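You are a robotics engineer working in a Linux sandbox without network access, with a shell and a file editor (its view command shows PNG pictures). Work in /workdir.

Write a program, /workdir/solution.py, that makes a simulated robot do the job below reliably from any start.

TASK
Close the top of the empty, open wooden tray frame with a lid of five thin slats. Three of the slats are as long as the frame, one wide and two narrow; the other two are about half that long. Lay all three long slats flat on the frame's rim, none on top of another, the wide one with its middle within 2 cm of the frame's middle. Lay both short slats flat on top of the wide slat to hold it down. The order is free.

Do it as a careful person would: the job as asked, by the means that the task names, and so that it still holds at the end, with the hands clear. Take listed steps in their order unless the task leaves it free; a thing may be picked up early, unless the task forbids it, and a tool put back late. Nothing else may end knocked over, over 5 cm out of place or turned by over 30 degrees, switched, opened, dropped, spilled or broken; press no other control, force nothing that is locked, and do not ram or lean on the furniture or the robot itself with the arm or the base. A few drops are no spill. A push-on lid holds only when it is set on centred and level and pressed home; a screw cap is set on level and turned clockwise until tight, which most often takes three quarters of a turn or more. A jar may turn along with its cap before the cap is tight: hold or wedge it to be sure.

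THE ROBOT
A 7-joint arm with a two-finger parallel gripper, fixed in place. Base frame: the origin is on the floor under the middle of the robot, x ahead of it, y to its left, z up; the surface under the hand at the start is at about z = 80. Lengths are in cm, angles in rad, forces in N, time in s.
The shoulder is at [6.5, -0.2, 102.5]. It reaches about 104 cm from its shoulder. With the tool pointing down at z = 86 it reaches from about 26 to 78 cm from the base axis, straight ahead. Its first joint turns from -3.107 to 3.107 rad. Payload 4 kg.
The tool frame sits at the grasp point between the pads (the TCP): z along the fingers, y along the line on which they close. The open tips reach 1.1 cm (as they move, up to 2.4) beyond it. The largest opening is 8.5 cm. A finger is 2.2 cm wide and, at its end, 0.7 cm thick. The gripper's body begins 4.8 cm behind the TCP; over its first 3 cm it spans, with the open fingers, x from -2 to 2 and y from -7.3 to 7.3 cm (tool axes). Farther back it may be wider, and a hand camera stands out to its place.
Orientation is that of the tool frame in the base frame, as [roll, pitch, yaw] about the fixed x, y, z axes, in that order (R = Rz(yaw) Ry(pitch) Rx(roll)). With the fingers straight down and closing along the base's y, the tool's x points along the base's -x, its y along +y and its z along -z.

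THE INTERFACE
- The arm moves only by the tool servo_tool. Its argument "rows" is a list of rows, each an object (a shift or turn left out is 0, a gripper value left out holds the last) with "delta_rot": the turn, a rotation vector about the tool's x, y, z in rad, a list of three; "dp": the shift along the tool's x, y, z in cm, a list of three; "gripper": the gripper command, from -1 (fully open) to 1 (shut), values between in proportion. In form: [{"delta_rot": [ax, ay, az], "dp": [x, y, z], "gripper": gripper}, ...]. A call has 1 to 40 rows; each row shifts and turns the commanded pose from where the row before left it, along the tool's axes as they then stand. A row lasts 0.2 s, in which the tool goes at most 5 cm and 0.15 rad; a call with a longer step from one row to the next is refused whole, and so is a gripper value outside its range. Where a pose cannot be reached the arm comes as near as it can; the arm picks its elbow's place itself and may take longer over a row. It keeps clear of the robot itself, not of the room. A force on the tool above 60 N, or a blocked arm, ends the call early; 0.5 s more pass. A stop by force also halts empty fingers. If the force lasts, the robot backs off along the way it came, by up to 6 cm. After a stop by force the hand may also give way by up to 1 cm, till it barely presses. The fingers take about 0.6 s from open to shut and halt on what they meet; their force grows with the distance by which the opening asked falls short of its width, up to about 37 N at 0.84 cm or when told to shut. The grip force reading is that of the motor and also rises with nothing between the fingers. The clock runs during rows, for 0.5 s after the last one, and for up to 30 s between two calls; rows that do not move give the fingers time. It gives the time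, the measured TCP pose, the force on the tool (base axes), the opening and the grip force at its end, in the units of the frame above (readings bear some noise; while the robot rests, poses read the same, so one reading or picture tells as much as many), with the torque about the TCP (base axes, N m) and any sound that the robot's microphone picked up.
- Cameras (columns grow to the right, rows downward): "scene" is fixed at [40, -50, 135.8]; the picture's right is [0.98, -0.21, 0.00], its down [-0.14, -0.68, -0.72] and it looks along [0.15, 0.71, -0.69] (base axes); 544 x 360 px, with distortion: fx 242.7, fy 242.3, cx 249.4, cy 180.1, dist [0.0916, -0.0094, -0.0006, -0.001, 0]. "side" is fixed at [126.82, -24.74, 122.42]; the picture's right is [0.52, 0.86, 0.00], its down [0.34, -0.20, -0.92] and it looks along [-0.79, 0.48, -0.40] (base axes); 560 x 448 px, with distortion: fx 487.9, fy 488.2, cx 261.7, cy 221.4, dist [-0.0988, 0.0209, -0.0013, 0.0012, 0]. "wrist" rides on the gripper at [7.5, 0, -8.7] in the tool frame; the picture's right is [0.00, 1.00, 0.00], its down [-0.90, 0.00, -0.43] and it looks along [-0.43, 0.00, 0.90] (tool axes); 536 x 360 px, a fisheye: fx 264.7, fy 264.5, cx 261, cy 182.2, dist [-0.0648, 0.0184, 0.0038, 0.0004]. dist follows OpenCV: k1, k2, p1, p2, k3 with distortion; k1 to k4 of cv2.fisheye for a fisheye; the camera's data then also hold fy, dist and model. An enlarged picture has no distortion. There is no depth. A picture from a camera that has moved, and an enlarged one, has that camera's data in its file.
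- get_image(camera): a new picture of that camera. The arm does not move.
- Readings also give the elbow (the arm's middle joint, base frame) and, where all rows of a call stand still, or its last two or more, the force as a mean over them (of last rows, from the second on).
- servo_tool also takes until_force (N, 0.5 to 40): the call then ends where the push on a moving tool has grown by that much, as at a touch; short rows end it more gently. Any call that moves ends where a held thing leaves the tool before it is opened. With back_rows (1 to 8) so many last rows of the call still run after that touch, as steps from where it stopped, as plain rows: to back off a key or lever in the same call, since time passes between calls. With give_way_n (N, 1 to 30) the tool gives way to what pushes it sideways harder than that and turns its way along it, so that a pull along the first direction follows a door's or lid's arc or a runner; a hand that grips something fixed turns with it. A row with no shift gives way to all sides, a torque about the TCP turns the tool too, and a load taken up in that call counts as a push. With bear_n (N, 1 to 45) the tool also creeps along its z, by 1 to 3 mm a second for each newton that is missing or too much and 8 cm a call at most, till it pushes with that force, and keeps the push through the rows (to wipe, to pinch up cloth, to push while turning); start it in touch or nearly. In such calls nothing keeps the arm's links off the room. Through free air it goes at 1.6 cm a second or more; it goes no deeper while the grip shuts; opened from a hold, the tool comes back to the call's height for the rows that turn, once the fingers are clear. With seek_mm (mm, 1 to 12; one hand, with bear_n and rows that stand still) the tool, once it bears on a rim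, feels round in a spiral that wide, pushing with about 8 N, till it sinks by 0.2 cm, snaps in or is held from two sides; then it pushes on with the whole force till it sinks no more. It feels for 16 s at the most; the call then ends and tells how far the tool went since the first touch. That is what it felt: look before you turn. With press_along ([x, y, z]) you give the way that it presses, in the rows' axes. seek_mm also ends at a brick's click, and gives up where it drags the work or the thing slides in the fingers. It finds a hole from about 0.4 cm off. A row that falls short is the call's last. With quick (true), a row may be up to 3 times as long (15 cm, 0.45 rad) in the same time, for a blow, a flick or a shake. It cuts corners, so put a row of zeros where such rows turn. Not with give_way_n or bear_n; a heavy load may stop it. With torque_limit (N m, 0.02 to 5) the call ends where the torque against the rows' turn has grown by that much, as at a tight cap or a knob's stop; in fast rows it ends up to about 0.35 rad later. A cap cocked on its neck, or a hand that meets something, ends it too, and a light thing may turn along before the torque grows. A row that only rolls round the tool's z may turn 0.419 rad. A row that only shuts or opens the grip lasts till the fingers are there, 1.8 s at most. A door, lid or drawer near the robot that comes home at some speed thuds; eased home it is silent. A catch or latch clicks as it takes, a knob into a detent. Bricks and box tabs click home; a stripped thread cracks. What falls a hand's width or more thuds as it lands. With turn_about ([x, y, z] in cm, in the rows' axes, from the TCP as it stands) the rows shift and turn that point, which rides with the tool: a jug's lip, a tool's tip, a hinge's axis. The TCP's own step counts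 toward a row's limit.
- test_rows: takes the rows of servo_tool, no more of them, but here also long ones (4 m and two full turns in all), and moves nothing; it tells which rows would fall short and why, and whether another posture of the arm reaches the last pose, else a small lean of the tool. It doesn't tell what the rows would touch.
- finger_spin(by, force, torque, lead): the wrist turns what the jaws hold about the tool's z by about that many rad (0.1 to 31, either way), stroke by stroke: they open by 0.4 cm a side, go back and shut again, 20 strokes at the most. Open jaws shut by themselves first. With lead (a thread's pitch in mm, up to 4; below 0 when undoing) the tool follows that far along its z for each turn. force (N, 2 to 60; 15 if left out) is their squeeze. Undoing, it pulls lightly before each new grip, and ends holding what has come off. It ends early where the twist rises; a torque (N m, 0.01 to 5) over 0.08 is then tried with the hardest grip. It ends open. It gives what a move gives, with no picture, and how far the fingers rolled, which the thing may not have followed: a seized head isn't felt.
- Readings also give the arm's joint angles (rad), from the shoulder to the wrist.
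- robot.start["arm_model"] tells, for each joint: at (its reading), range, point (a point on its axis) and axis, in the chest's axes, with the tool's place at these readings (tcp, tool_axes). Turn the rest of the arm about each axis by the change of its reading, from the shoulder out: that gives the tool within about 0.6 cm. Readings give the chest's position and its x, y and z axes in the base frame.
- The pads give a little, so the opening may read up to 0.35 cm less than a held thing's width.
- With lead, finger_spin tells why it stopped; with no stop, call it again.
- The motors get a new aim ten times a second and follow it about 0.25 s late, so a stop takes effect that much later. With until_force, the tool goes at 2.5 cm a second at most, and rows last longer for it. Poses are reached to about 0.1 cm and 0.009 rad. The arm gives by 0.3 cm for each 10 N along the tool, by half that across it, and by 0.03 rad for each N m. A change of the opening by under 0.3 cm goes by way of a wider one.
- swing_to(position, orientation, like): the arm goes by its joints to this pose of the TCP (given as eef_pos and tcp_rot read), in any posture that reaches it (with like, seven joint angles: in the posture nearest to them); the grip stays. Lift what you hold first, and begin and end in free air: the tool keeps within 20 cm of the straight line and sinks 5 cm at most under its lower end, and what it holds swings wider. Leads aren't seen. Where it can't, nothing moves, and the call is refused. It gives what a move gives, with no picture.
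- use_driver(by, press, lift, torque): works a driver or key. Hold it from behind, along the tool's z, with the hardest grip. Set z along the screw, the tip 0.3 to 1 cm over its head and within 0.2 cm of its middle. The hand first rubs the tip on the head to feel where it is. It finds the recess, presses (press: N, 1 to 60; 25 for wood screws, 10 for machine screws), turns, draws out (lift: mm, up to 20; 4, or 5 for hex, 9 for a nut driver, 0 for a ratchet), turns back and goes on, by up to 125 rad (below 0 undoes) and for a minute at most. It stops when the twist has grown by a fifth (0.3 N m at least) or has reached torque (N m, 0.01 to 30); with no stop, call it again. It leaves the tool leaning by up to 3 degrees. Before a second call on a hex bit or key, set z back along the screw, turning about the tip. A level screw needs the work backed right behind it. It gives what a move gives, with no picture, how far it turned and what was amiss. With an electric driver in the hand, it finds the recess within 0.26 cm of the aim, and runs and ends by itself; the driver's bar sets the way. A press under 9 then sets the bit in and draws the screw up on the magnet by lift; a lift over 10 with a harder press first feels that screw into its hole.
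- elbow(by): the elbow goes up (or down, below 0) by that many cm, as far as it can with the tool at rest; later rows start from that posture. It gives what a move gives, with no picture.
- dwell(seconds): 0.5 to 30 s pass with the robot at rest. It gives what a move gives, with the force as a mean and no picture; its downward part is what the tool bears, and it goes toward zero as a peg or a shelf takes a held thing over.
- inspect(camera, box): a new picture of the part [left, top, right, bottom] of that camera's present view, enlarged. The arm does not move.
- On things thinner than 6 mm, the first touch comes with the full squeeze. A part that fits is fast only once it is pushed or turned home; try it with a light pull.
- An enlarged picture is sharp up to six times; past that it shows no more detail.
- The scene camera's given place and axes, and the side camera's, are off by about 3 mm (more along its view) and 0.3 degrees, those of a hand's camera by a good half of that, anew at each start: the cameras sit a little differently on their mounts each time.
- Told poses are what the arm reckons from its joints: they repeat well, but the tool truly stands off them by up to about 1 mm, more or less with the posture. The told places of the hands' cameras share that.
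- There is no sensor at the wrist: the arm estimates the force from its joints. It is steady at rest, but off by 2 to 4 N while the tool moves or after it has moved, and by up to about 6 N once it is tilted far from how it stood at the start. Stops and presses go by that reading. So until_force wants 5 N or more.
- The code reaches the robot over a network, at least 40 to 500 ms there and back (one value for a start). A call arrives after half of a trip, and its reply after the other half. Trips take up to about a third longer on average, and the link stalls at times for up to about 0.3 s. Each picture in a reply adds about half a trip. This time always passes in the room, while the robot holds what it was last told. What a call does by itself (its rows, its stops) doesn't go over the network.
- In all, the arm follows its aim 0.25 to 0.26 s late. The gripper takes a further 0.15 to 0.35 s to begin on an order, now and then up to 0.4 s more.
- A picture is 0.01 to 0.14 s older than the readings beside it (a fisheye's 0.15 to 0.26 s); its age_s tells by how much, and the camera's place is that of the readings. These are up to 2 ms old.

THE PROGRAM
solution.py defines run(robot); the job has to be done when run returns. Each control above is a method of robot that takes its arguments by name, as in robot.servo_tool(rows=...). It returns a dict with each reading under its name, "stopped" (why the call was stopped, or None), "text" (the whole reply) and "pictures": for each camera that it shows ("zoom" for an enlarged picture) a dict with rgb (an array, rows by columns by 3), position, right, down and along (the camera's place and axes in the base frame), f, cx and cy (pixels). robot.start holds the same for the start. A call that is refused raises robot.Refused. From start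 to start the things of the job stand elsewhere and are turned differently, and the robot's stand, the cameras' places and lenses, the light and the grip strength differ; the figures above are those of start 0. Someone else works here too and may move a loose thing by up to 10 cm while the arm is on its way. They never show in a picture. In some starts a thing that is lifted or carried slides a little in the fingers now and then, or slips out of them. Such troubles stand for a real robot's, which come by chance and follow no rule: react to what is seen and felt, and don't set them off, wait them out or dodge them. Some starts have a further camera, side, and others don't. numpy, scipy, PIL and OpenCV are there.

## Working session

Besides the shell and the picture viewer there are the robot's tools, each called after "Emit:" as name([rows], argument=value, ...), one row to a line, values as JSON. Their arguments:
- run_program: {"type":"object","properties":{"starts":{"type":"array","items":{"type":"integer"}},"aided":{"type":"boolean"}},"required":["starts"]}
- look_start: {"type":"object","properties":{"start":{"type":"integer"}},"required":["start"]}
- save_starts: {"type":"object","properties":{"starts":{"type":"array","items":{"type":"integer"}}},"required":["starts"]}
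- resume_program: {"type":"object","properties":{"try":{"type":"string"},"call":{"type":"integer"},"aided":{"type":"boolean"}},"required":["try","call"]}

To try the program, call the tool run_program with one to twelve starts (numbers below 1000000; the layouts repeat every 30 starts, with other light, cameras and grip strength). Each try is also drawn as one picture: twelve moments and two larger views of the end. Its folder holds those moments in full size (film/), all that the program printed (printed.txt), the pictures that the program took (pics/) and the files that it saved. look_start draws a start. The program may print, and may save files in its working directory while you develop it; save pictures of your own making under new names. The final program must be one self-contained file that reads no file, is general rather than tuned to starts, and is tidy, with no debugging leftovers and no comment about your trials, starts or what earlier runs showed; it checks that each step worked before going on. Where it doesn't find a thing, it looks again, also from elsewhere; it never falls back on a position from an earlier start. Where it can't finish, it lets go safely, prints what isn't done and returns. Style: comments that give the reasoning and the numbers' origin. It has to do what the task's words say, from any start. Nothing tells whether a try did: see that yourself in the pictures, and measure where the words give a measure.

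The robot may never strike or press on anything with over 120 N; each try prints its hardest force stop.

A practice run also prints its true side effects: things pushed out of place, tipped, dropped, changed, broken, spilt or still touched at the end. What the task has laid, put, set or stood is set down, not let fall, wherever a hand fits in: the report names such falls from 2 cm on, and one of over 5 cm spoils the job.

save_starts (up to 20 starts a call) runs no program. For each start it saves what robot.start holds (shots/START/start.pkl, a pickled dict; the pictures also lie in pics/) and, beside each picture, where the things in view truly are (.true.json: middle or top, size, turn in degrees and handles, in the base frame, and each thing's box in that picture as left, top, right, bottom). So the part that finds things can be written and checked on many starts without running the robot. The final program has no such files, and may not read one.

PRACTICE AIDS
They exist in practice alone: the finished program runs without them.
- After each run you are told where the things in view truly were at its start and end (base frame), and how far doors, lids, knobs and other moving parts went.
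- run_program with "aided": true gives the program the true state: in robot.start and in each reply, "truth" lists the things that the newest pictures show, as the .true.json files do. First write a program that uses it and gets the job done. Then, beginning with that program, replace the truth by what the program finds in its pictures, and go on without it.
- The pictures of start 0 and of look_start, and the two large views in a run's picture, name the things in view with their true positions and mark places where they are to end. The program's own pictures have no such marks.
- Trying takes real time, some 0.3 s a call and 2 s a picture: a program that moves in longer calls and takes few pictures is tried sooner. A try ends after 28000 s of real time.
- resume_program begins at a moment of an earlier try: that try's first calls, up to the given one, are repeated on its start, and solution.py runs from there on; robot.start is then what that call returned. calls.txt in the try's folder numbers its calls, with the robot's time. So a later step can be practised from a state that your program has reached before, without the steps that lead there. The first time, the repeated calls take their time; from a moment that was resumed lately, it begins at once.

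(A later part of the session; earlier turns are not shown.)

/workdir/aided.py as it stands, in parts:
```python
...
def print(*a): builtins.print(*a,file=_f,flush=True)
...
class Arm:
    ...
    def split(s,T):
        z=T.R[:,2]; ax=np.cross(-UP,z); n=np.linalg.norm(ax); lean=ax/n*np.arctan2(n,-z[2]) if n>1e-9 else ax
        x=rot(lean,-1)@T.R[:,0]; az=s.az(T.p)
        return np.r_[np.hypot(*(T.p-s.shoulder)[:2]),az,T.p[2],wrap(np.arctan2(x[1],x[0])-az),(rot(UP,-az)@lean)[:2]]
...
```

Emit:
run_program(starts=[1,2,3,4,5,7,8,11,13,16,24,27], aided=true)

```text
start 1: the program crashed; ended at 0 s after 1 calls; force stops 0; side effects: none; picture: runs/007_start1/film.png
truly, at the start (base frame, cm): long slat middle [68.5, 11.5, 80.6], turned -76.0 degrees; tray frame middle [41.4, 39.2, 82.3], turned -41.0 degrees; long slat middle [51.0, 4.2, 80.6], turned 141.0 degrees; wide slat middle [19.7, 59.4, 80.6], turned 135.0 degrees; short slat middle [30.2, 22.6, 80.6], turned 76.0 degrees; short slat middle [19.0, 32.7, 80.6], turned 159.0 degrees; dry leaf middle [35.2, 59.3, 80.5], turned 71.0 degrees; pencil middle [5.7, 76.4, 80.4], turned 138.0 degrees
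truly, at the end (base frame, cm): long slat middle [68.5, 11.5, 80.6], turned -76.0 degrees; tray frame middle [41.4, 39.2, 82.3], turned -41.0 degrees; long slat middle [51.0, 4.2, 80.6], turned 141.0 degrees; wide slat middle [19.7, 59.4, 80.6], turned 135.0 degrees; short slat middle [30.2, 22.6, 80.6], turned 76.0 degrees; short slat middle [19.0, 32.7, 80.6], turned 159.0 degrees; dry leaf middle [35.2, 59.3, 80.5], turned 71.0 degrees; pencil middle [5.7, 76.4, 80.4], turned 138.0 degrees
Traceback (most recent call last):
  File "solution.py", line 182, in run
    try: j.run()
         ~~~~~^^
  File "solution.py", line 166, in run
    if i==0: a.read(s.robot.swing_to(position=T.p.tolist(),orientation=Rot.from_matrix(T.R).as_euler('xyz').tolist(),like=[az,0,0,1.5,0,1.2,0])); a.cmd=a.pose
                    ~~~~~~~~~~~~~~~~^^^^^^^^^^^^^^^^^^^^^^^^^^^^^^^^^^^^^^^^^^^^^^^^^^^^^^^^^^^^^^^^^^^^^^^^^^^^^^^^^^^^^^^^^^^^^^^^^^^^^^^^^^^
Refused: it found no way there; nothing moved

start 2: the program ran to its end; ended at 205 s after 112 calls; force stops 0; side effects: none; picture: runs/007_start2/film.png
truly, at the start (base frame, cm): long slat middle [70.9, 11.7, 80.6], turned 161.0 degrees; tray frame middle [33.4, 28.1, 82.3], turned -42.0 degrees; long slat middle [59.0, 26.2, 80.6], turned 46.0 degrees; wide slat middle [11.7, 53.6, 80.6], turned 135.0 degrees; short slat middle [42.6, 5.3, 80.6], turned -73.0 degrees; short slat middle [11.1, 35.3, 80.6], turned 80.0 degrees
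truly, at the end (base frame, cm): long slat middle [29.8, 24.0, 85.2], turned 138.0 degrees; tray frame middle [33.4, 28.1, 82.3], turned -42.0 degrees; long slat middle [36.9, 31.9, 85.2], turned -42.0 degrees; wide slat middle [33.3, 28.0, 85.2], turned -42.0 degrees; short slat middle [28.6, 32.5, 86.4], turned 138.0 degrees; short slat middle [38.2, 23.7, 86.4], turned -42.0 degrees; dry leaf middle [51.4, 48.3, 80.3], turned 78.0 degrees; dry leaf middle [49.4, 55.4, 80.5], turned -16.0 degrees; dry leaf middle [35.2, 59.3, 80.5], turned 71.0 degrees; dry leaf middle [39.8, 62.2, 80.2], turned 70.0 degrees; dry leaf middle [72.1, 28.3, 80.2], turned 66.0 degrees

start 3: the program crashed; ended at 0 s after 1 calls; force stops 0; side effects: none; picture: runs/007_start3/film.png
truly, at the start (base frame, cm): long slat middle [82.0, 7.8, 80.6], turned -137.0 degrees; tray frame middle [49.5, 33.9, 82.3], turned -35.0 degrees; long slat middle [53.0, -7.1, 80.6], turned 154.0 degrees; wide slat middle [0.1, 44.8, 80.6], turned 135.0 degrees; short slat middle [39.7, 11.0, 80.6], turned -30.0 degrees; short slat middle [25.4, 31.7, 80.6], turned 86.0 degrees; dry leaf middle [75.6, 24.7, 80.2], turned 66.0 degrees; dry leaf middle [54.9, 44.7, 80.3], turned 78.0 degrees; dry leaf middle [53.0, 51.9, 80.5], turned -16.0 degrees; dry leaf middle [77.8, 40.8, 80.5], turned 106.0 degrees
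truly, at the end (base frame, cm): long slat middle [82.0, 7.8, 80.6], turned -137.0 degrees; tray frame middle [49.5, 33.9, 82.3], turned -35.0 degrees; long slat middle [53.0, -7.1, 80.6], turned 154.0 degrees; wide slat middle [0.1, 44.8, 80.6], turned 135.0 degrees; short slat middle [39.7, 11.0, 80.6], turned -30.0 degrees; short slat middle [25.4, 31.7, 80.6], turned 86.0 degrees; dry leaf middle [75.6, 24.7, 80.2], turned 66.0 degrees; dry leaf middle [54.9, 44.7, 80.3], turned 78.0 degrees; dry leaf middle [53.0, 51.9, 80.5], turned -16.0 degrees; dry leaf middle [77.8, 40.8, 80.5], turned 106.0 degrees
Traceback (most recent call last):
  File "solution.py", line 182, in run
    try: j.run()
         ~~~~~^^
  File "solution.py", line 166, in run
    if i==0: a.read(s.robot.swing_to(position=T.p.tolist(),orientation=Rot.from_matrix(T.R).as_euler('xyz').tolist(),like=[az,0,0,1.5,0,1.2,0])); a.cmd=a.pose
                    ~~~~~~~~~~~~~~~~^^^^^^^^^^^^^^^^^^^^^^^^^^^^^^^^^^^^^^^^^^^^^^^^^^^^^^^^^^^^^^^^^^^^^^^^^^^^^^^^^^^^^^^^^^^^^^^^^^^^^^^^^^^
Refused: it found no way there; nothing moved

start 4: the program ran to its end; ended at 218 s after 122 calls; force stops 0; side effects: none; picture: runs/007_start4/film.png
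truly, at the start (base frame, cm): long slat middle [78.1, 13.6, 80.6], turned 76.0 degrees; tray frame middle [59.1, 40.7, 82.3], turned 133.0 degrees; long slat middle [53.5, 23.1, 80.6], turned -49.0 degrees; wide slat middle [27.2, 50.7, 80.6], turned 135.0 degrees; short slat middle [47.2, 14.7, 80.6], turned -15.0 degrees; short slat middle [32.7, 31.3, 80.6], turned 31.0 degrees; dry leaf middle [62.0, 51.8, 80.3], turned 78.0 degrees; dry leaf middle [45.9, 62.8, 80.5], turned 71.0 degrees; dry leaf middle [60.1, 58.9, 80.5], turned -16.0 degrees
truly, at the end (base frame, cm): long slat middle [55.2, 37.1, 85.2], turned -47.0 degrees; tray frame middle [59.1, 40.7, 82.3], turned 133.0 degrees; long slat middle [63.1, 44.4, 85.2], turned -47.0 degrees; wide slat middle [59.1, 40.7, 85.2], turned -47.0 degrees; short slat middle [54.7, 45.4, 86.4], turned -47.0 degrees; short slat middle [63.6, 36.0, 86.4], turned -47.0 degrees; dry leaf middle [62.0, 51.8, 80.3], turned 78.0 degrees; dry leaf middle [60.1, 58.9, 80.5], turned -16.0 degrees; dry leaf middle [82.7, 31.8, 80.2], turned 66.0 degrees; dry leaf middle [72.9, 62.5, 80.4], turned -178.0 degrees; dry leaf middle [84.9, 47.8, 80.5], turned 106.0 degrees; dry leaf middle [45.9, 62.8, 80.5], turned 71.0 degrees; dry leaf middle [50.4, 65.7, 80.2], turned 70.0 degrees; dry leaf middle [74.8, 64.9, 80.7], turned -78.0 degrees; dry leaf middle [58.7, 70.5, 80.2], turned 36.0 degrees; dry leaf middle [85.3, 63.3, 80.4], turned -55.0 degrees

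start 5: the program ran to its end; ended at 191 s after 112 calls; force stops 0; side effects: none; picture: runs/007_start5/film.png
truly, at the start (base frame, cm): long slat middle [74.4, -18.9, 80.6], turned 31.0 degrees; tray frame middle [61.0, 20.0, 82.3], turned 90.0 degrees; long slat middle [46.1, -9.8, 80.6], turned -121.0 degrees; wide slat middle [55.7, 51.9, 80.6], turned 90.0 degrees; short slat middle [41.3, 19.3, 80.6], turned -31.0 degrees; short slat middle [43.8, 36.1, 80.6], turned -77.0 degrees; dry leaf middle [71.8, 42.0, 80.5], turned 26.0 degrees
truly, at the end (base frame, cm): long slat middle [55.8, 20.1, 85.2], turned -90.0 degrees; tray frame middle [61.0, 20.0, 82.3], turned 90.0 degrees; long slat middle [66.5, 19.8, 85.2], turned -90.0 degrees; wide slat middle [61.1, 20.0, 85.2], turned 90.0 degrees; short slat middle [61.0, 13.6, 86.4], turned 90.0 degrees; short slat middle [61.0, 26.5, 86.4], turned -90.0 degrees; dry leaf middle [75.4, 22.8, 80.3], turned 33.0 degrees; dry leaf middle [79.1, 29.2, 80.5], turned -61.0 degrees; dry leaf middle [71.8, 42.0, 80.5], turned 26.0 degrees; dry leaf middle [77.1, 40.9, 80.2], turned 25.0 degrees; dry leaf middle [90.8, 22.7, 80.4], turned 137.0 degrees; dry leaf middle [86.3, 38.3, 80.2], turned -9.0 degrees; dry leaf middle [76.0, -6.0, 80.2], turned 21.0 degrees; dry leaf middle [93.8, 23.0, 80.7], turned -123.0 degrees; dry leaf middle [88.8, 3.8, 80.5], turned 61.0 degrees; dry leaf middle [96.4, 32.2, 80.3], turned 119.0 degrees

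start 7: the program crashed; ended at 71 s after 39 calls; force stops 0; side effects: rough slat is still touched; picture: runs/007_start7/film.png
truly, at the start (base frame, cm): long slat middle [77.6, 14.8, 80.6], turned -126.0 degrees; tray frame middle [50.2, 36.1, 82.3], turned 135.0 degrees; long slat middle [62.2, 2.4, 80.6], turned 138.0 degrees; wide slat middle [14.4, 63.9, 80.6], turned 135.0 degrees; short slat middle [51.5, -0.2, 80.6], turned 135.0 degrees; short slat middle [16.9, 38.7, 80.6], turned -105.0 degrees
truly, at the end (base frame, cm): long slat middle [77.6, 14.8, 80.6], turned -126.0 degrees; tray frame middle [50.2, 36.1, 82.3], turned 135.0 degrees; long slat middle [53.9, 39.9, 85.2], turned 135.0 degrees; wide slat middle [14.3, 63.8, 89.6], turned 135.0 degrees; short slat middle [51.5, -0.2, 80.6], turned 135.0 degrees; short slat middle [16.9, 38.7, 80.6], turned -105.0 degrees; pencil middle [12.7, 76.4, 80.4], turned 138.0 degrees; dry leaf middle [42.3, 59.3, 80.5], turned 71.0 degrees; nail tub middle [8.9, 101.8, 82.7], turned 135.0 degrees; dry leaf middle [46.9, 62.2, 80.2], turned 70.0 degrees; tray bottom middle [37.5, 100.9, 84.9], turned 143.0 degrees; tray frame middle [37.5, 100.9, 82.3], turned 143.0 degrees; dry leaf middle [55.2, 66.9, 80.2], turned 36.0 degrees
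AttributeError: 'NoneType' object has no attribute 'degrees'

The above exception was the direct cause of the following exception:

Traceback (most recent call last):
  File "solution.py", line 182, in run
    try: j.run()
         ~~~~~^^
  File "solution.py", line 174, in run
    if not s.lay(w,[0,-1.9,2.9]): return
           ~~~~~^^^^^^^^^^^^^^^^
  File "solution.py", line 146, in lay
    P,r=s.lay_pose(o['kind'],G,slot,roll0); print('roll',np.degrees(r))
                                                         ~~~~~~~~~~^^^
TypeError: loop of ufunc does not support argument 0 of type NoneType which has no callable degrees method

start 8: the program ran to its end; ended at 248 s after 125 calls; force stops 0; side effects: rough slat is still touched; picture: runs/007_start8/film.png
truly, at the start (base frame, cm): long slat middle [85.4, 17.4, 80.6], turned -89.0 degrees; tray frame middle [61.2, 37.8, 82.3], turned 133.0 degrees; long slat middle [68.8, 0.6, 80.6], turned 31.0 degrees; wide slat middle [24.2, 47.9, 80.6], turned 135.0 degrees; short slat middle [57.9, 11.7, 80.6], turned 154.0 degrees; short slat middle [48.5, 49.6, 80.6], turned 35.0 degrees; dry leaf middle [45.9, 62.8, 80.5], turned 71.0 degrees
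truly, at the end (base frame, cm): long slat middle [54.0, 37.8, 85.2], turned 124.0 degrees; tray frame middle [61.2, 37.8, 82.3], turned 132.0 degrees; long slat middle [65.9, 42.4, 85.2], turned 129.0 degrees; wide slat middle [59.7, 41.0, 84.9], turned -53.0 degrees; short slat middle [62.4, 36.1, 85.8], turned 117.0 degrees; short slat middle [49.6, 48.1, 80.6], turned 35.0 degrees; dry leaf middle [62.0, 51.8, 80.3], turned 78.0 degrees; dry leaf middle [60.1, 58.9, 80.5], turned -16.0 degrees; dry leaf middle [45.9, 62.8, 80.5], turned 71.0 degrees; dry leaf middle [50.4, 65.7, 80.2], turned 70.0 degrees; dry leaf middle [58.7, 70.5, 80.2], turned 36.0 degrees; dry leaf middle [72.9, 62.5, 80.4], turned -178.0 degrees; dry leaf middle [74.8, 64.9, 80.7], turned -78.0 degrees; dry leaf middle [70.2, 73.3, 80.3], turned 164.0 degrees; dry leaf middle [84.9, 47.8, 80.5], turned 106.0 degrees; dry leaf middle [77.8, 69.5, 80.4], turned 82.0 degrees

start 11: the program ran to its end; ended at 180 s after 104 calls; force stops 0; side effects: none; picture: runs/007_start11/film.png
truly, at the start (base frame, cm): long slat middle [91.3, 19.0, 80.6], turned 58.0 degrees; tray frame middle [53.7, 39.6, 82.3], turned 135.0 degrees; long slat middle [63.5, 4.7, 80.6], turned 174.0 degrees; wide slat middle [14.1, 44.5, 80.6], turned 135.0 degrees; short slat middle [53.0, 18.3, 80.6], turned 62.0 degrees; short slat middle [32.8, 34.1, 80.6], turned -120.0 degrees; dry leaf middle [45.9, 62.8, 80.5], turned 71.0 degrees; dry leaf middle [62.0, 51.8, 80.3], turned 78.0 degrees
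truly, at the end (base frame, cm): long slat middle [50.0, 35.9, 85.2], turned -45.0 degrees; tray frame middle [53.7, 39.6, 82.3], turned 135.0 degrees; long slat middle [57.5, 43.5, 85.2], turned 135.0 degrees; wide slat middle [53.7, 39.7, 85.2], turned -45.0 degrees; short slat middle [49.2, 44.2, 86.4], turned 135.0 degrees; short slat middle [58.3, 35.3, 86.4], turned 135.0 degrees; dry leaf middle [62.0, 51.8, 80.3], turned 78.0 degrees; dry leaf middle [60.1, 58.9, 80.5], turned -16.0 degrees; dry leaf middle [45.9, 62.8, 80.5], turned 71.0 degrees; dry leaf middle [82.7, 31.8, 80.2], turned 66.0 degrees; dry leaf middle [72.9, 62.5, 80.4], turned -178.0 degrees; dry leaf middle [84.9, 47.8, 80.5], turned 106.0 degrees; dry leaf middle [58.7, 70.5, 80.2], turned 36.0 degrees; dry leaf middle [74.8, 64.9, 80.7], turned -78.0 degrees; dry leaf middle [70.2, 73.3, 80.3], turned 164.0 degrees; dry leaf middle [77.8, 69.5, 80.4], turned 82.0 degrees

start 13: the program ran to its end; ended at 251 s after 130 calls; force stops 0; side effects: pencil was pushed out of place; leaf was pushed out of place; picture: runs/007_start13/film.png
truly, at the start (base frame, cm): long slat middle [87.8, 20.8, 80.6], turned -45.0 degrees; tray frame middle [51.8, 27.9, 82.3], turned 152.0 degrees; long slat middle [63.5, -8.1, 80.6], turned -22.0 degrees; wide slat middle [35.2, 68.4, 80.6], turned 135.0 degrees; short slat middle [25.9, 22.6, 80.6], turned 138.0 degrees; short slat middle [17.0, 36.3, 80.6], turned -161.0 degrees; dry leaf middle [58.4, 41.2, 80.3], turned 78.0 degrees; dry leaf middle [79.2, 21.2, 80.2], turned 66.0 degrees; dry leaf middle [56.5, 48.3, 80.5], turned -16.0 degrees
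truly, at the end (base frame, cm): long slat middle [49.3, 23.2, 85.2], turned -28.0 degrees; tray frame middle [51.8, 27.9, 82.3], turned 152.0 degrees; long slat middle [54.3, 32.6, 85.2], turned -28.0 degrees; wide slat middle [51.8, 28.0, 85.2], turned -28.0 degrees; short slat middle [57.6, 24.7, 86.4], turned -29.0 degrees; short slat middle [46.1, 31.0, 86.4], turned 153.0 degrees; dry leaf middle [58.4, 41.2, 80.3], turned 78.0 degrees; dry leaf middle [56.5, 48.3, 80.5], turned -16.0 degrees; dry leaf middle [74.5, 15.5, 80.2], turned 138.0 degrees; dry leaf middle [42.3, 52.2, 80.5], turned 71.0 degrees; dry leaf middle [69.4, 51.9, 80.4], turned -178.0 degrees; dry leaf middle [81.4, 37.2, 80.5], turned 106.0 degrees; dry leaf middle [71.3, 54.3, 80.7], turned -78.0 degrees; dry leaf middle [55.2, 59.8, 80.2], turned 36.0 degrees; dry leaf middle [66.6, 62.7, 80.3], turned 164.0 degrees; dry leaf middle [74.3, 58.9, 80.4], turned 82.0 degrees

start 16: the program ran to its end; ended at 156 s after 96 calls; force stops 0; side effects: none; picture: runs/007_start16/film.png
truly, at the start (base frame, cm): long slat middle [70.6, 14.1, 80.6], turned 152.0 degrees; tray frame middle [25.3, 32.1, 82.3], turned 124.0 degrees; long slat middle [47.3, 10.1, 80.6], turned 18.0 degrees; wide slat middle [23.7, 55.4, 80.6], turned 135.0 degrees; short slat middle [33.9, 14.8, 80.6], turned -129.0 degrees; short slat middle [9.5, 47.4, 80.6], turned 105.0 degrees; dry leaf middle [49.4, 55.4, 80.5], turned -16.0 degrees; dry leaf middle [35.2, 59.3, 80.5], turned 71.0 degrees; dry leaf middle [39.8, 62.2, 80.2], turned 70.0 degrees; dry leaf middle [72.1, 28.3, 80.2], turned 66.0 degrees
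truly, at the end (base frame, cm): long slat middle [20.9, 29.2, 85.2], turned -56.0 degrees; tray frame middle [25.3, 32.1, 82.3], turned 124.0 degrees; long slat middle [29.7, 35.1, 85.2], turned 124.0 degrees; wide slat middle [25.3, 32.1, 85.2], turned 124.0 degrees; short slat middle [29.0, 26.7, 86.4], turned -56.0 degrees; short slat middle [21.6, 37.5, 86.4], turned 124.0 degrees; dry leaf middle [35.2, 59.3, 80.5], turned 71.0 degrees; dry leaf middle [51.4, 48.3, 80.3], turned 78.0 degrees; dry leaf middle [39.8, 62.2, 80.2], turned 70.0 degrees; dry leaf middle [49.4, 55.4, 80.5], turned -16.0 degrees

start 24: the program ran to its end; ended at 177 s after 104 calls; force stops 0; side effects: none; picture: runs/007_start24/film.png
truly, at the start (base frame, cm): long slat middle [87.3, 18.8, 80.6], turned 141.0 degrees; tray frame middle [61.9, 37.5, 82.3], turned 41.0 degrees; long slat middle [62.6, 10.0, 80.6], turned 88.0 degrees; wide slat middle [20.4, 53.9, 80.6], turned 135.0 degrees; short slat middle [39.0, 26.2, 80.6], turned 45.0 degrees; short slat middle [46.2, 16.8, 80.6], turned 66.0 degrees; dry leaf middle [45.9, 62.8, 80.5], turned 71.0 degrees
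truly, at the end (base frame, cm): long slat middle [58.5, 41.5, 85.2], turned -139.0 degrees; tray frame middle [61.9, 37.5, 82.3], turned 41.0 degrees; long slat middle [65.4, 33.4, 85.2], turned -139.0 degrees; wide slat middle [62.1, 37.6, 85.2], turned 41.0 degrees; short slat middle [57.0, 33.2, 86.4], turned 41.0 degrees; short slat middle [66.8, 41.8, 86.4], turned 41.0 degrees; dry leaf middle [62.0, 51.8, 80.3], turned 78.0 degrees; dry leaf middle [60.1, 58.9, 80.5], turned -16.0 degrees; dry leaf middle [82.7, 31.8, 80.2], turned 66.0 degrees; dry leaf middle [84.9, 47.8, 80.5], turned 106.0 degrees; dry leaf middle [72.9, 62.5, 80.4], turned -178.0 degrees; dry leaf middle [74.8, 64.9, 80.7], turned -78.0 degrees; dry leaf middle [45.9, 62.8, 80.5], turned 71.0 degrees; dry leaf middle [50.4, 65.7, 80.2], turned 70.0 degrees; dry leaf middle [58.7, 70.5, 80.2], turned 36.0 degrees; dry leaf middle [85.3, 63.3, 80.4], turned -55.0 degrees

start 27: the program ran to its end; ended at 181 s after 96 calls; force stops 0; side effects: none; picture: runs/007_start27/film.png
truly, at the start (base frame, cm): long slat middle [70.5, -58.9, 80.6], turned 173.0 degrees; tray frame middle [61.0, -15.0, 82.3], turned 90.0 degrees; long slat middle [44.2, -51.4, 80.6], turned -164.0 degrees; wide slat middle [46.4, 33.1, 80.6], turned 90.0 degrees; short slat middle [37.7, -17.2, 80.6], turned -155.0 degrees; short slat middle [40.8, 10.9, 80.6], turned 140.0 degrees; dry leaf middle [71.8, 7.0, 80.5], turned 26.0 degrees; dry leaf middle [75.5, -12.2, 80.3], turned 33.0 degrees; dry leaf middle [79.1, -5.8, 80.5], turned -61.0 degrees; dry leaf middle [86.3, 3.3, 80.2], turned -9.0 degrees; dry leaf middle [90.8, -12.3, 80.4], turned 137.0 degrees; pencil middle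 [63.0, 40.0, 80.4], turned 93.0 degrees
truly, at the end (base frame, cm): long slat middle [55.7, -15.1, 85.2], turned 90.0 degrees; tray frame middle [61.0, -15.0, 82.3], turned 90.0 degrees; long slat middle [66.4, -15.1, 85.2], turned 90.0 degrees; wide slat middle [61.1, -15.2, 85.2], turned -90.0 degrees; short slat middle [61.0, -21.7, 86.4], turned 90.0 degrees; short slat middle [61.0, -8.5, 86.4], turned 90.0 degrees; dry leaf middle [75.5, -12.2, 80.3], turned 33.0 degrees; dry leaf middle [79.1, -5.8, 80.5], turned -61.0 degrees; dry leaf middle [71.8, 7.0, 80.5], turned 26.0 degrees; dry leaf middle [76.0, -41.0, 80.2], turned 21.0 degrees; dry leaf middle [90.8, -12.3, 80.4], turned 137.0 degrees; dry leaf middle [88.9, -31.2, 80.5], turned 61.0 degrees; dry leaf middle [86.3, 3.3, 80.2], turned -9.0 degrees; dry leaf middle [93.8, -12.0, 80.7], turned -123.0 degrees; dry leaf middle [96.4, -2.8, 80.3], turned 119.0 degrees; dry leaf middle [99.2, -10.9, 80.4], turned 37.0 degrees
```

```bash
cd /workdir; for s in 2 4 5 7 8 11 13 16 24 27; do echo "== $s"; grep -E "MOVED|LOST|MISSED|shove tilt|left|slid|slip|heard|thud|TILTED|out of reach" runs/007_start$s/trace.txt | sed -e "s/'size.*'yaw/'yaw/" -e "s/, 'foot.*//" -e "s/{'name': '[a-z ]*', //"| awk '!/MOVED/ || 1' | cut -c1-250 | grep -v "dist 1\.\|dist 2\." | head -14; done
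```

```text
== 2
lift     t=58 err [ 0.02 -0.02  0.04] [ 0.007 -0.002  0.002] w 0.0 27.0 F [0.5, -0.2, -0.4] q [ 1.4  0.7 -0.2  1.3  0.1  1.2  0.8] stopped in row 6: the held thing left the tool; the commanded pose is now the measured one []
   TRUTH MOVED wide [11.7 53.6 89.6] -> 'centre': [11.4, 53.5, 80.6], 'yaw': 134.0, 'tilt': 0
LOST
lift     t=109 err [ 0.03 -0.17 -0.08] [ 0.001 -0.003 -0.002] w 0.0 18.0 F [1.1, -0.1, -0.2] q [ 0.3  1.1  0.5  0.5 -0.4  1.6 -0.4] stopped in row 7: the held thing left the tool; the commanded pose is now the measured one []
   TRUTH MOVED narrow [70.7 11.5 89.5] -> 'centre': [71.0, 11.4, 80.6], 'yaw': 160.0, 'tilt': 0
LOST
   TRUTH MOVED narrow [29.  23.2 89.7] -> 'centre': [29.0, 23.1, 89.8], 'yaw': 138.0, 'tilt': 8
   TRUTH MOVED short [28.6 32.5 90.8] -> 'centre': [28.6, 32.4, 90.2], 'yaw': 137.0, 'tilt': 0
== 4
   TRUTH MOVED narrow [62.7 44.1 89.8] -> 'centre': [62.6, 44.0, 89.9], 'yaw': -47.0, 'tilt': 6
   TRUTH MOVED wide [27.2 50.7 89.6] -> 'centre': [27.0, 50.5, 80.6], 'yaw': 136.0, 'tilt': 0
LOST
   TRUTH MOVED wide [57.7 39.4 89.7] -> 'centre': [57.7, 39.4, 89.5], 'yaw': -47.0, 'tilt': 3
   TRUTH MOVED narrow [54.2 36.1 89.8] -> 'centre': [54.3, 36.1, 89.8], 'yaw': -47.0, 'tilt': 8
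carry    t=158 err [-7.32  0.23 -0.42] [-0.008  0.004  0.298] w 0.0 24.3 F [-1.1, -0.7, 0.1] q [ 0.9  0.9  0.8  1.  -0.6  1.4 -0.8] stopped in row 11: the held thing left the tool; the commanded pose is now the measured on ['heard: thud']
   TRUTH MOVED short [56.2 36.1 90.5] -> 'centre': [45.0, 35.3, 80.6], 'yaw': -4.0, 'tilt': 0
LOST
lift     t=169 err [ 0.   -0.02  0.06] [ 0.003 -0.002 -0.002] w 0.0 24.1 F [0.4, -1.0, 0.5] q [ 1.1  0.7  0.7  1.4 -0.5  1.2 -0.4] stopped in row 6: the held thing left the tool; the commanded pose is now the measured one []
   TRUTH MOVED short [45.  35.3 89.7] -> 'centre': [45.0, 35.3, 80.6], 'yaw': -11.0, 'tilt': 0
LOST
   TRUTH MOVED short [54.7 45.5 90.7] -> 'centre': [54.7, 45.5, 90.3], 'yaw': -47.0, 'tilt': 0
== 5
MISSED
   TRUTH MOVED wide [55.7 51.9 80.6] -> 'centre': [63.6, 50.0, 80.6], 'yaw': 90.0, 'tilt': 0
   TRUTH MOVED narrow [54.3 20.  89.8] -> 'centre': [54.4, 20.1, 89.8], 'yaw': -90.0, 'tilt': 8
lift     t=150 err [-0.04  0.02  0.06] [-0.    -0.002  0.   ] w 0.0 17.0 F [-0.6, 1.0, -0.2] q [ 0.9  0.4  0.6  1.9 -0.3  0.9 -0.8] stopped in row 6: the held thing left the tool; the commanded pose is now the measured one []
   TRUTH MOVED short [41.3 19.3 89.7] -> 'centre': [41.0, 18.8, 80.6], 'yaw': -29.0, 'tilt': 0
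LOST
== 7
MISSED
   TRUTH MOVED narrow [62.2  2.4 80.6] -> 'centre': [57.9, 8.4, 80.6], 'yaw': 140.0, 'tilt': 0
   TRUTH MOVED frame [50.2 36.1 82.3] -> 'centre': [37.5, 100.9, 82.3], 'yaw': 143.0, 'tilt': 0
== 8
   TRUTH MOVED narrow [68.7  0.6 89.5] -> 'centre': [68.7, 0.6, 89.2], 'yaw': 31.0, 'tilt': 4
   TRUTH MOVED narrow [64.7 41.  89.8] -> 'centre': [64.6, 41.0, 89.4], 'yaw': 133.0, 'tilt': 6
shove tilt 29.999999999999996 dist 10
   TRUTH MOVED narrow [56.3 33.4 89.9] -> 'centre': [56.2, 33.5, 89.8], 'yaw': 132.0, 'tilt': 8
MISSED
   TRUTH MOVED short [48.5 49.6 80.6] -> 'centre': [49.6, 48.1, 80.6], 'yaw': 35.0, 'tilt': 0
MISSED
   TRUTH MOVED narrow [57.2 34.3 85.2] -> 'centre': [56.2, 36.0, 85.2], 'yaw': 132.0, 'tilt': 0
   TRUTH MOVED narrow [65.2 41.5 85.2] -> 'centre': [65.6, 41.9, 85.2], 'yaw': 132.0, 'tilt': 0
   TRUTH MOVED wide [61.3 37.7 85.2] -> 'centre': [60.0, 40.3, 83.3], 'yaw': -46.0, 'tilt': 13
   TRUTH MOVED short [65.8 32.8 86.4] -> 'centre': [64.4, 35.8, 83.1], 'yaw': 134.0, 'tilt': 13
grip     t=212 err [-0.22  0.34  0.91] [ 0.004 -0.006  0.014] w 3.32 23.3 F [-1.4, -0.5, 3.7] q [ 1.   1.   0.4  0.9 -0.4  1.3 -0. ] stopped in row 1: the held thing left the tool; the commanded pose is now the measured one []
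MISSED
   TRUTH MOVED narrow [56.2 36.  85.2] -> 'centre': [54.5, 37.4, 85.2], 'yaw': 128.0, 'tilt': 0
== 11
MISSED
   TRUTH MOVED wide [14.1 44.5 80.6] -> 'centre': [13.1, 52.3, 80.6], 'yaw': 128.0, 'tilt': 0
   TRUTH MOVED narrow [49.  34.9 90. ] -> 'centre': [49.1, 35.1, 89.9], 'yaw': -45.0, 'tilt': 9
== 13
   TRUTH MOVED narrow [54.2 32.6 89.7] -> 'centre': [54.2, 32.6, 89.4], 'yaw': -28.0, 'tilt': 2
   TRUTH MOVED frame [51.8 27.9 82.3] -> 'centre': [37.5, 93.8, 82.3], 'yaw': 143.0, 'tilt': 0
shove tilt 20.0 dist 10
   TRUTH MOVED frame [37.5 93.8 82.3] -> 'centre': [51.8, 27.9, 82.3], 'yaw': 152.0, 'tilt': 0
   TRUTH MOVED frame [51.8 27.9 82.3] -> 'centre': [37.5, 93.8, 82.3], 'yaw': 143.0, 'tilt': 0
shove tilt 0.0 dist 10
   TRUTH MOVED frame [37.5 93.8 82.3] -> 'centre': [51.8, 27.9, 82.3], 'yaw': 152.0, 'tilt': 0
   TRUTH MOVED frame [51.8 27.9 82.3] -> 'centre': [37.5, 93.8, 82.3], 'yaw': 143.0, 'tilt': 0
shove tilt 0.0 dist 10
   TRUTH MOVED frame [37.5 93.8 82.3] -> 'centre': [51.8, 27.9, 82.3], 'yaw': 152.0, 'tilt': 0
   TRUTH MOVED short [17.  36.3 80.6] -> 'centre': [14.1, 33.6, 80.6], 'yaw': -165.0, 'tilt': 0
   TRUTH MOVED wide [50.8 26.1 89.5] -> 'centre': [50.7, 26.0, 89.3], 'yaw': -28.0, 'tilt': 2
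shove tilt 40.0 dist 10
   TRUTH MOVED narrow [79.4 13.4 89.5] -> 'centre': [79.3, 13.4, 89.1], 'yaw': -45.0, 'tilt': 2
== 16
   TRUTH MOVED narrow [19.8 28.4 89.8] -> 'centre': [19.8, 28.4, 89.8], 'yaw': -57.0, 'tilt': 8
== 24
lift     t=29 err [0.02 0.03 0.05] [-0.    -0.001  0.   ] w 0.0 25.2 F [0.8, 1.0, 0.4] q [ 0.4  0.7  0.3  1.2 -0.2  1.2  1.5] stopped in row 6: the held thing left the tool; the commanded pose is now the measured one []
   TRUTH MOVED narrow [62.6 10.  89.7] -> 'centre': [61.9, 10.9, 80.6], 'yaw': 103.0, 'tilt': 0
LOST
   TRUTH MOVED narrow [64.8 33.3 89.7] -> 'centre': [64.8, 33.2, 89.7], 'yaw': -139.0, 'tilt': 2
   TRUTH MOVED narrow [57.6 42.5 89.9] -> 'centre': [57.6, 42.4, 89.5], 'yaw': -140.0, 'tilt': 9
== 27
   TRUTH MOVED narrow [ 66.3 -14.9  89.7] -> 'centre': [66.1, -15.2, 89.7], 'yaw': 90.0, 'tilt': 0
   TRUTH MOVED wide [ 59.1 -15.1  89.7] -> 'centre': [59.1, -15.3, 89.4], 'yaw': -90.0, 'tilt': 4
   TRUTH MOVED narrow [ 54.5 -15.   89.8] -> 'centre': [54.5, -15.2, 89.9], 'yaw': 90.0, 'tilt': 8
```

```bash
cd /workdir; cat > gaps.py <<'E'
import json,glob,numpy as np
def outline(t,n=40):
    a=np.radians(t['yaw']); R=np.array([[np.cos(a),-np.sin(a)],[np.sin(a),np.cos(a)]]); L,W=t['size'][:2]
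    s=np.linspace(-.5,.5,n); P=np.vstack([np.c_[s*L,0*s+W/2],np.c_[s*L,0*s-W/2],np.c_[0*s+L/2,s*W],np.c_[0*s-L/2,s*W]])
    return P@R.T+t['centre'][:2]
for s in range(30):
    T=json.load(open(f'shots/{s}/pics/000_scene.true.json'))['things']; o=[]
    for i,a in enumerate(T):
        if 'slat' not in a['name']: continue
        for j,b in enumerate(T):
            if i==j or ('slat' in b['name'] and j<i): continue
            d=np.linalg.norm(outline(a)[:,None]-outline(b)[None],axis=2).min()
            if d<4: o.append(f"{a['name'].split()[0]}-{b['name'].replace(' slat','').split()[-1]} {d:.1f}")
    print(s,o)
E
python3 gaps.py
cat > feat.py <<'E'
import pickle,glob,numpy as np,cv2
rows=[]
for s,i in ((7,1),(4,1),(11,1),(27,2)):
    im=pickle.load(open(f'runs/007_start{s}/log.pkl','rb'))[i]['pic']['rgb']
    f=np.log(im.astype(np.float32)+8)
    g=f.mean(2); rb=f[...,0]-f[...,2]; 
    hp=g-cv2.GaussianBlur(g,(0,0),25)
    gs=cv2.GaussianBlur(g,(0,0),0.8)
    gx=cv2.Sobel(gs,cv2.CV_32F,1,0)/8; gy=cv2.Sobel(gs,cv2.CV_32F,0,1)/8
    B=lambda x:cv2.GaussianBlur(x,(0,0),2.5)
    a,b,c=B(gx*gx),B(gx*gy),B(gy*gy); lmin=np.sqrt(np.maximum(0,(a+c)/2-np.sqrt(((a-c)/2)**2+b*b)))
    v=lambda x,lo,hi:cv2.cvtColor(np.clip((x-lo)/(hi-lo)*255,0,255).astype(np.uint8),cv2.COLOR_GRAY2BGR)
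    rows.append(np.hstack([im[:280,:,::-1],v(cv2.GaussianBlur(rb,(0,0),1),0.1,0.8)[:280],v(lmin,0,0.02)[:280]]))
cv2.imwrite('v/feat.png',np.vstack(rows))
E
python3 feat.py
```

```text
0 ['short-frame 2.7']
1 ['wide-pencil 1.5']
2 ['wide-short 3.9']
3 []
4 ['long-short 2.5']
5 []
6 ['long-long 3.7', 'long-frame 3.6', 'wide-frame 3.9', 'wide-short 1.8', 'short-frame 1.8']
7 []
8 ['long-long 3.3', 'short-frame 2.3']
9 ['short-frame 3.3']
10 []
11 ['long-short 3.4', 'short-frame 2.2']
12 []
13 ['long-leaf 1.5']
14 []
15 []
16 ['long-long 2.1', 'long-short 2.7', 'wide-frame 2.7', 'short-frame 3.3', 'short-frame 3.0']
17 []
18 ['long-long 3.5', 'wide-frame 2.2', 'wide-leaf 2.4', 'short-frame 2.8']
19 []
20 ['wide-pencil 3.8']
21 ['long-short 1.4']
22 ['long-frame 2.5', 'short-frame 2.8', 'short-frame 2.8']
23 []
24 ['long-frame 3.5']
25 []
26 ['wide-short 3.5']
27 []
28 ['long-frame 2.5', 'wide-leaf 2.7']
29 []
```

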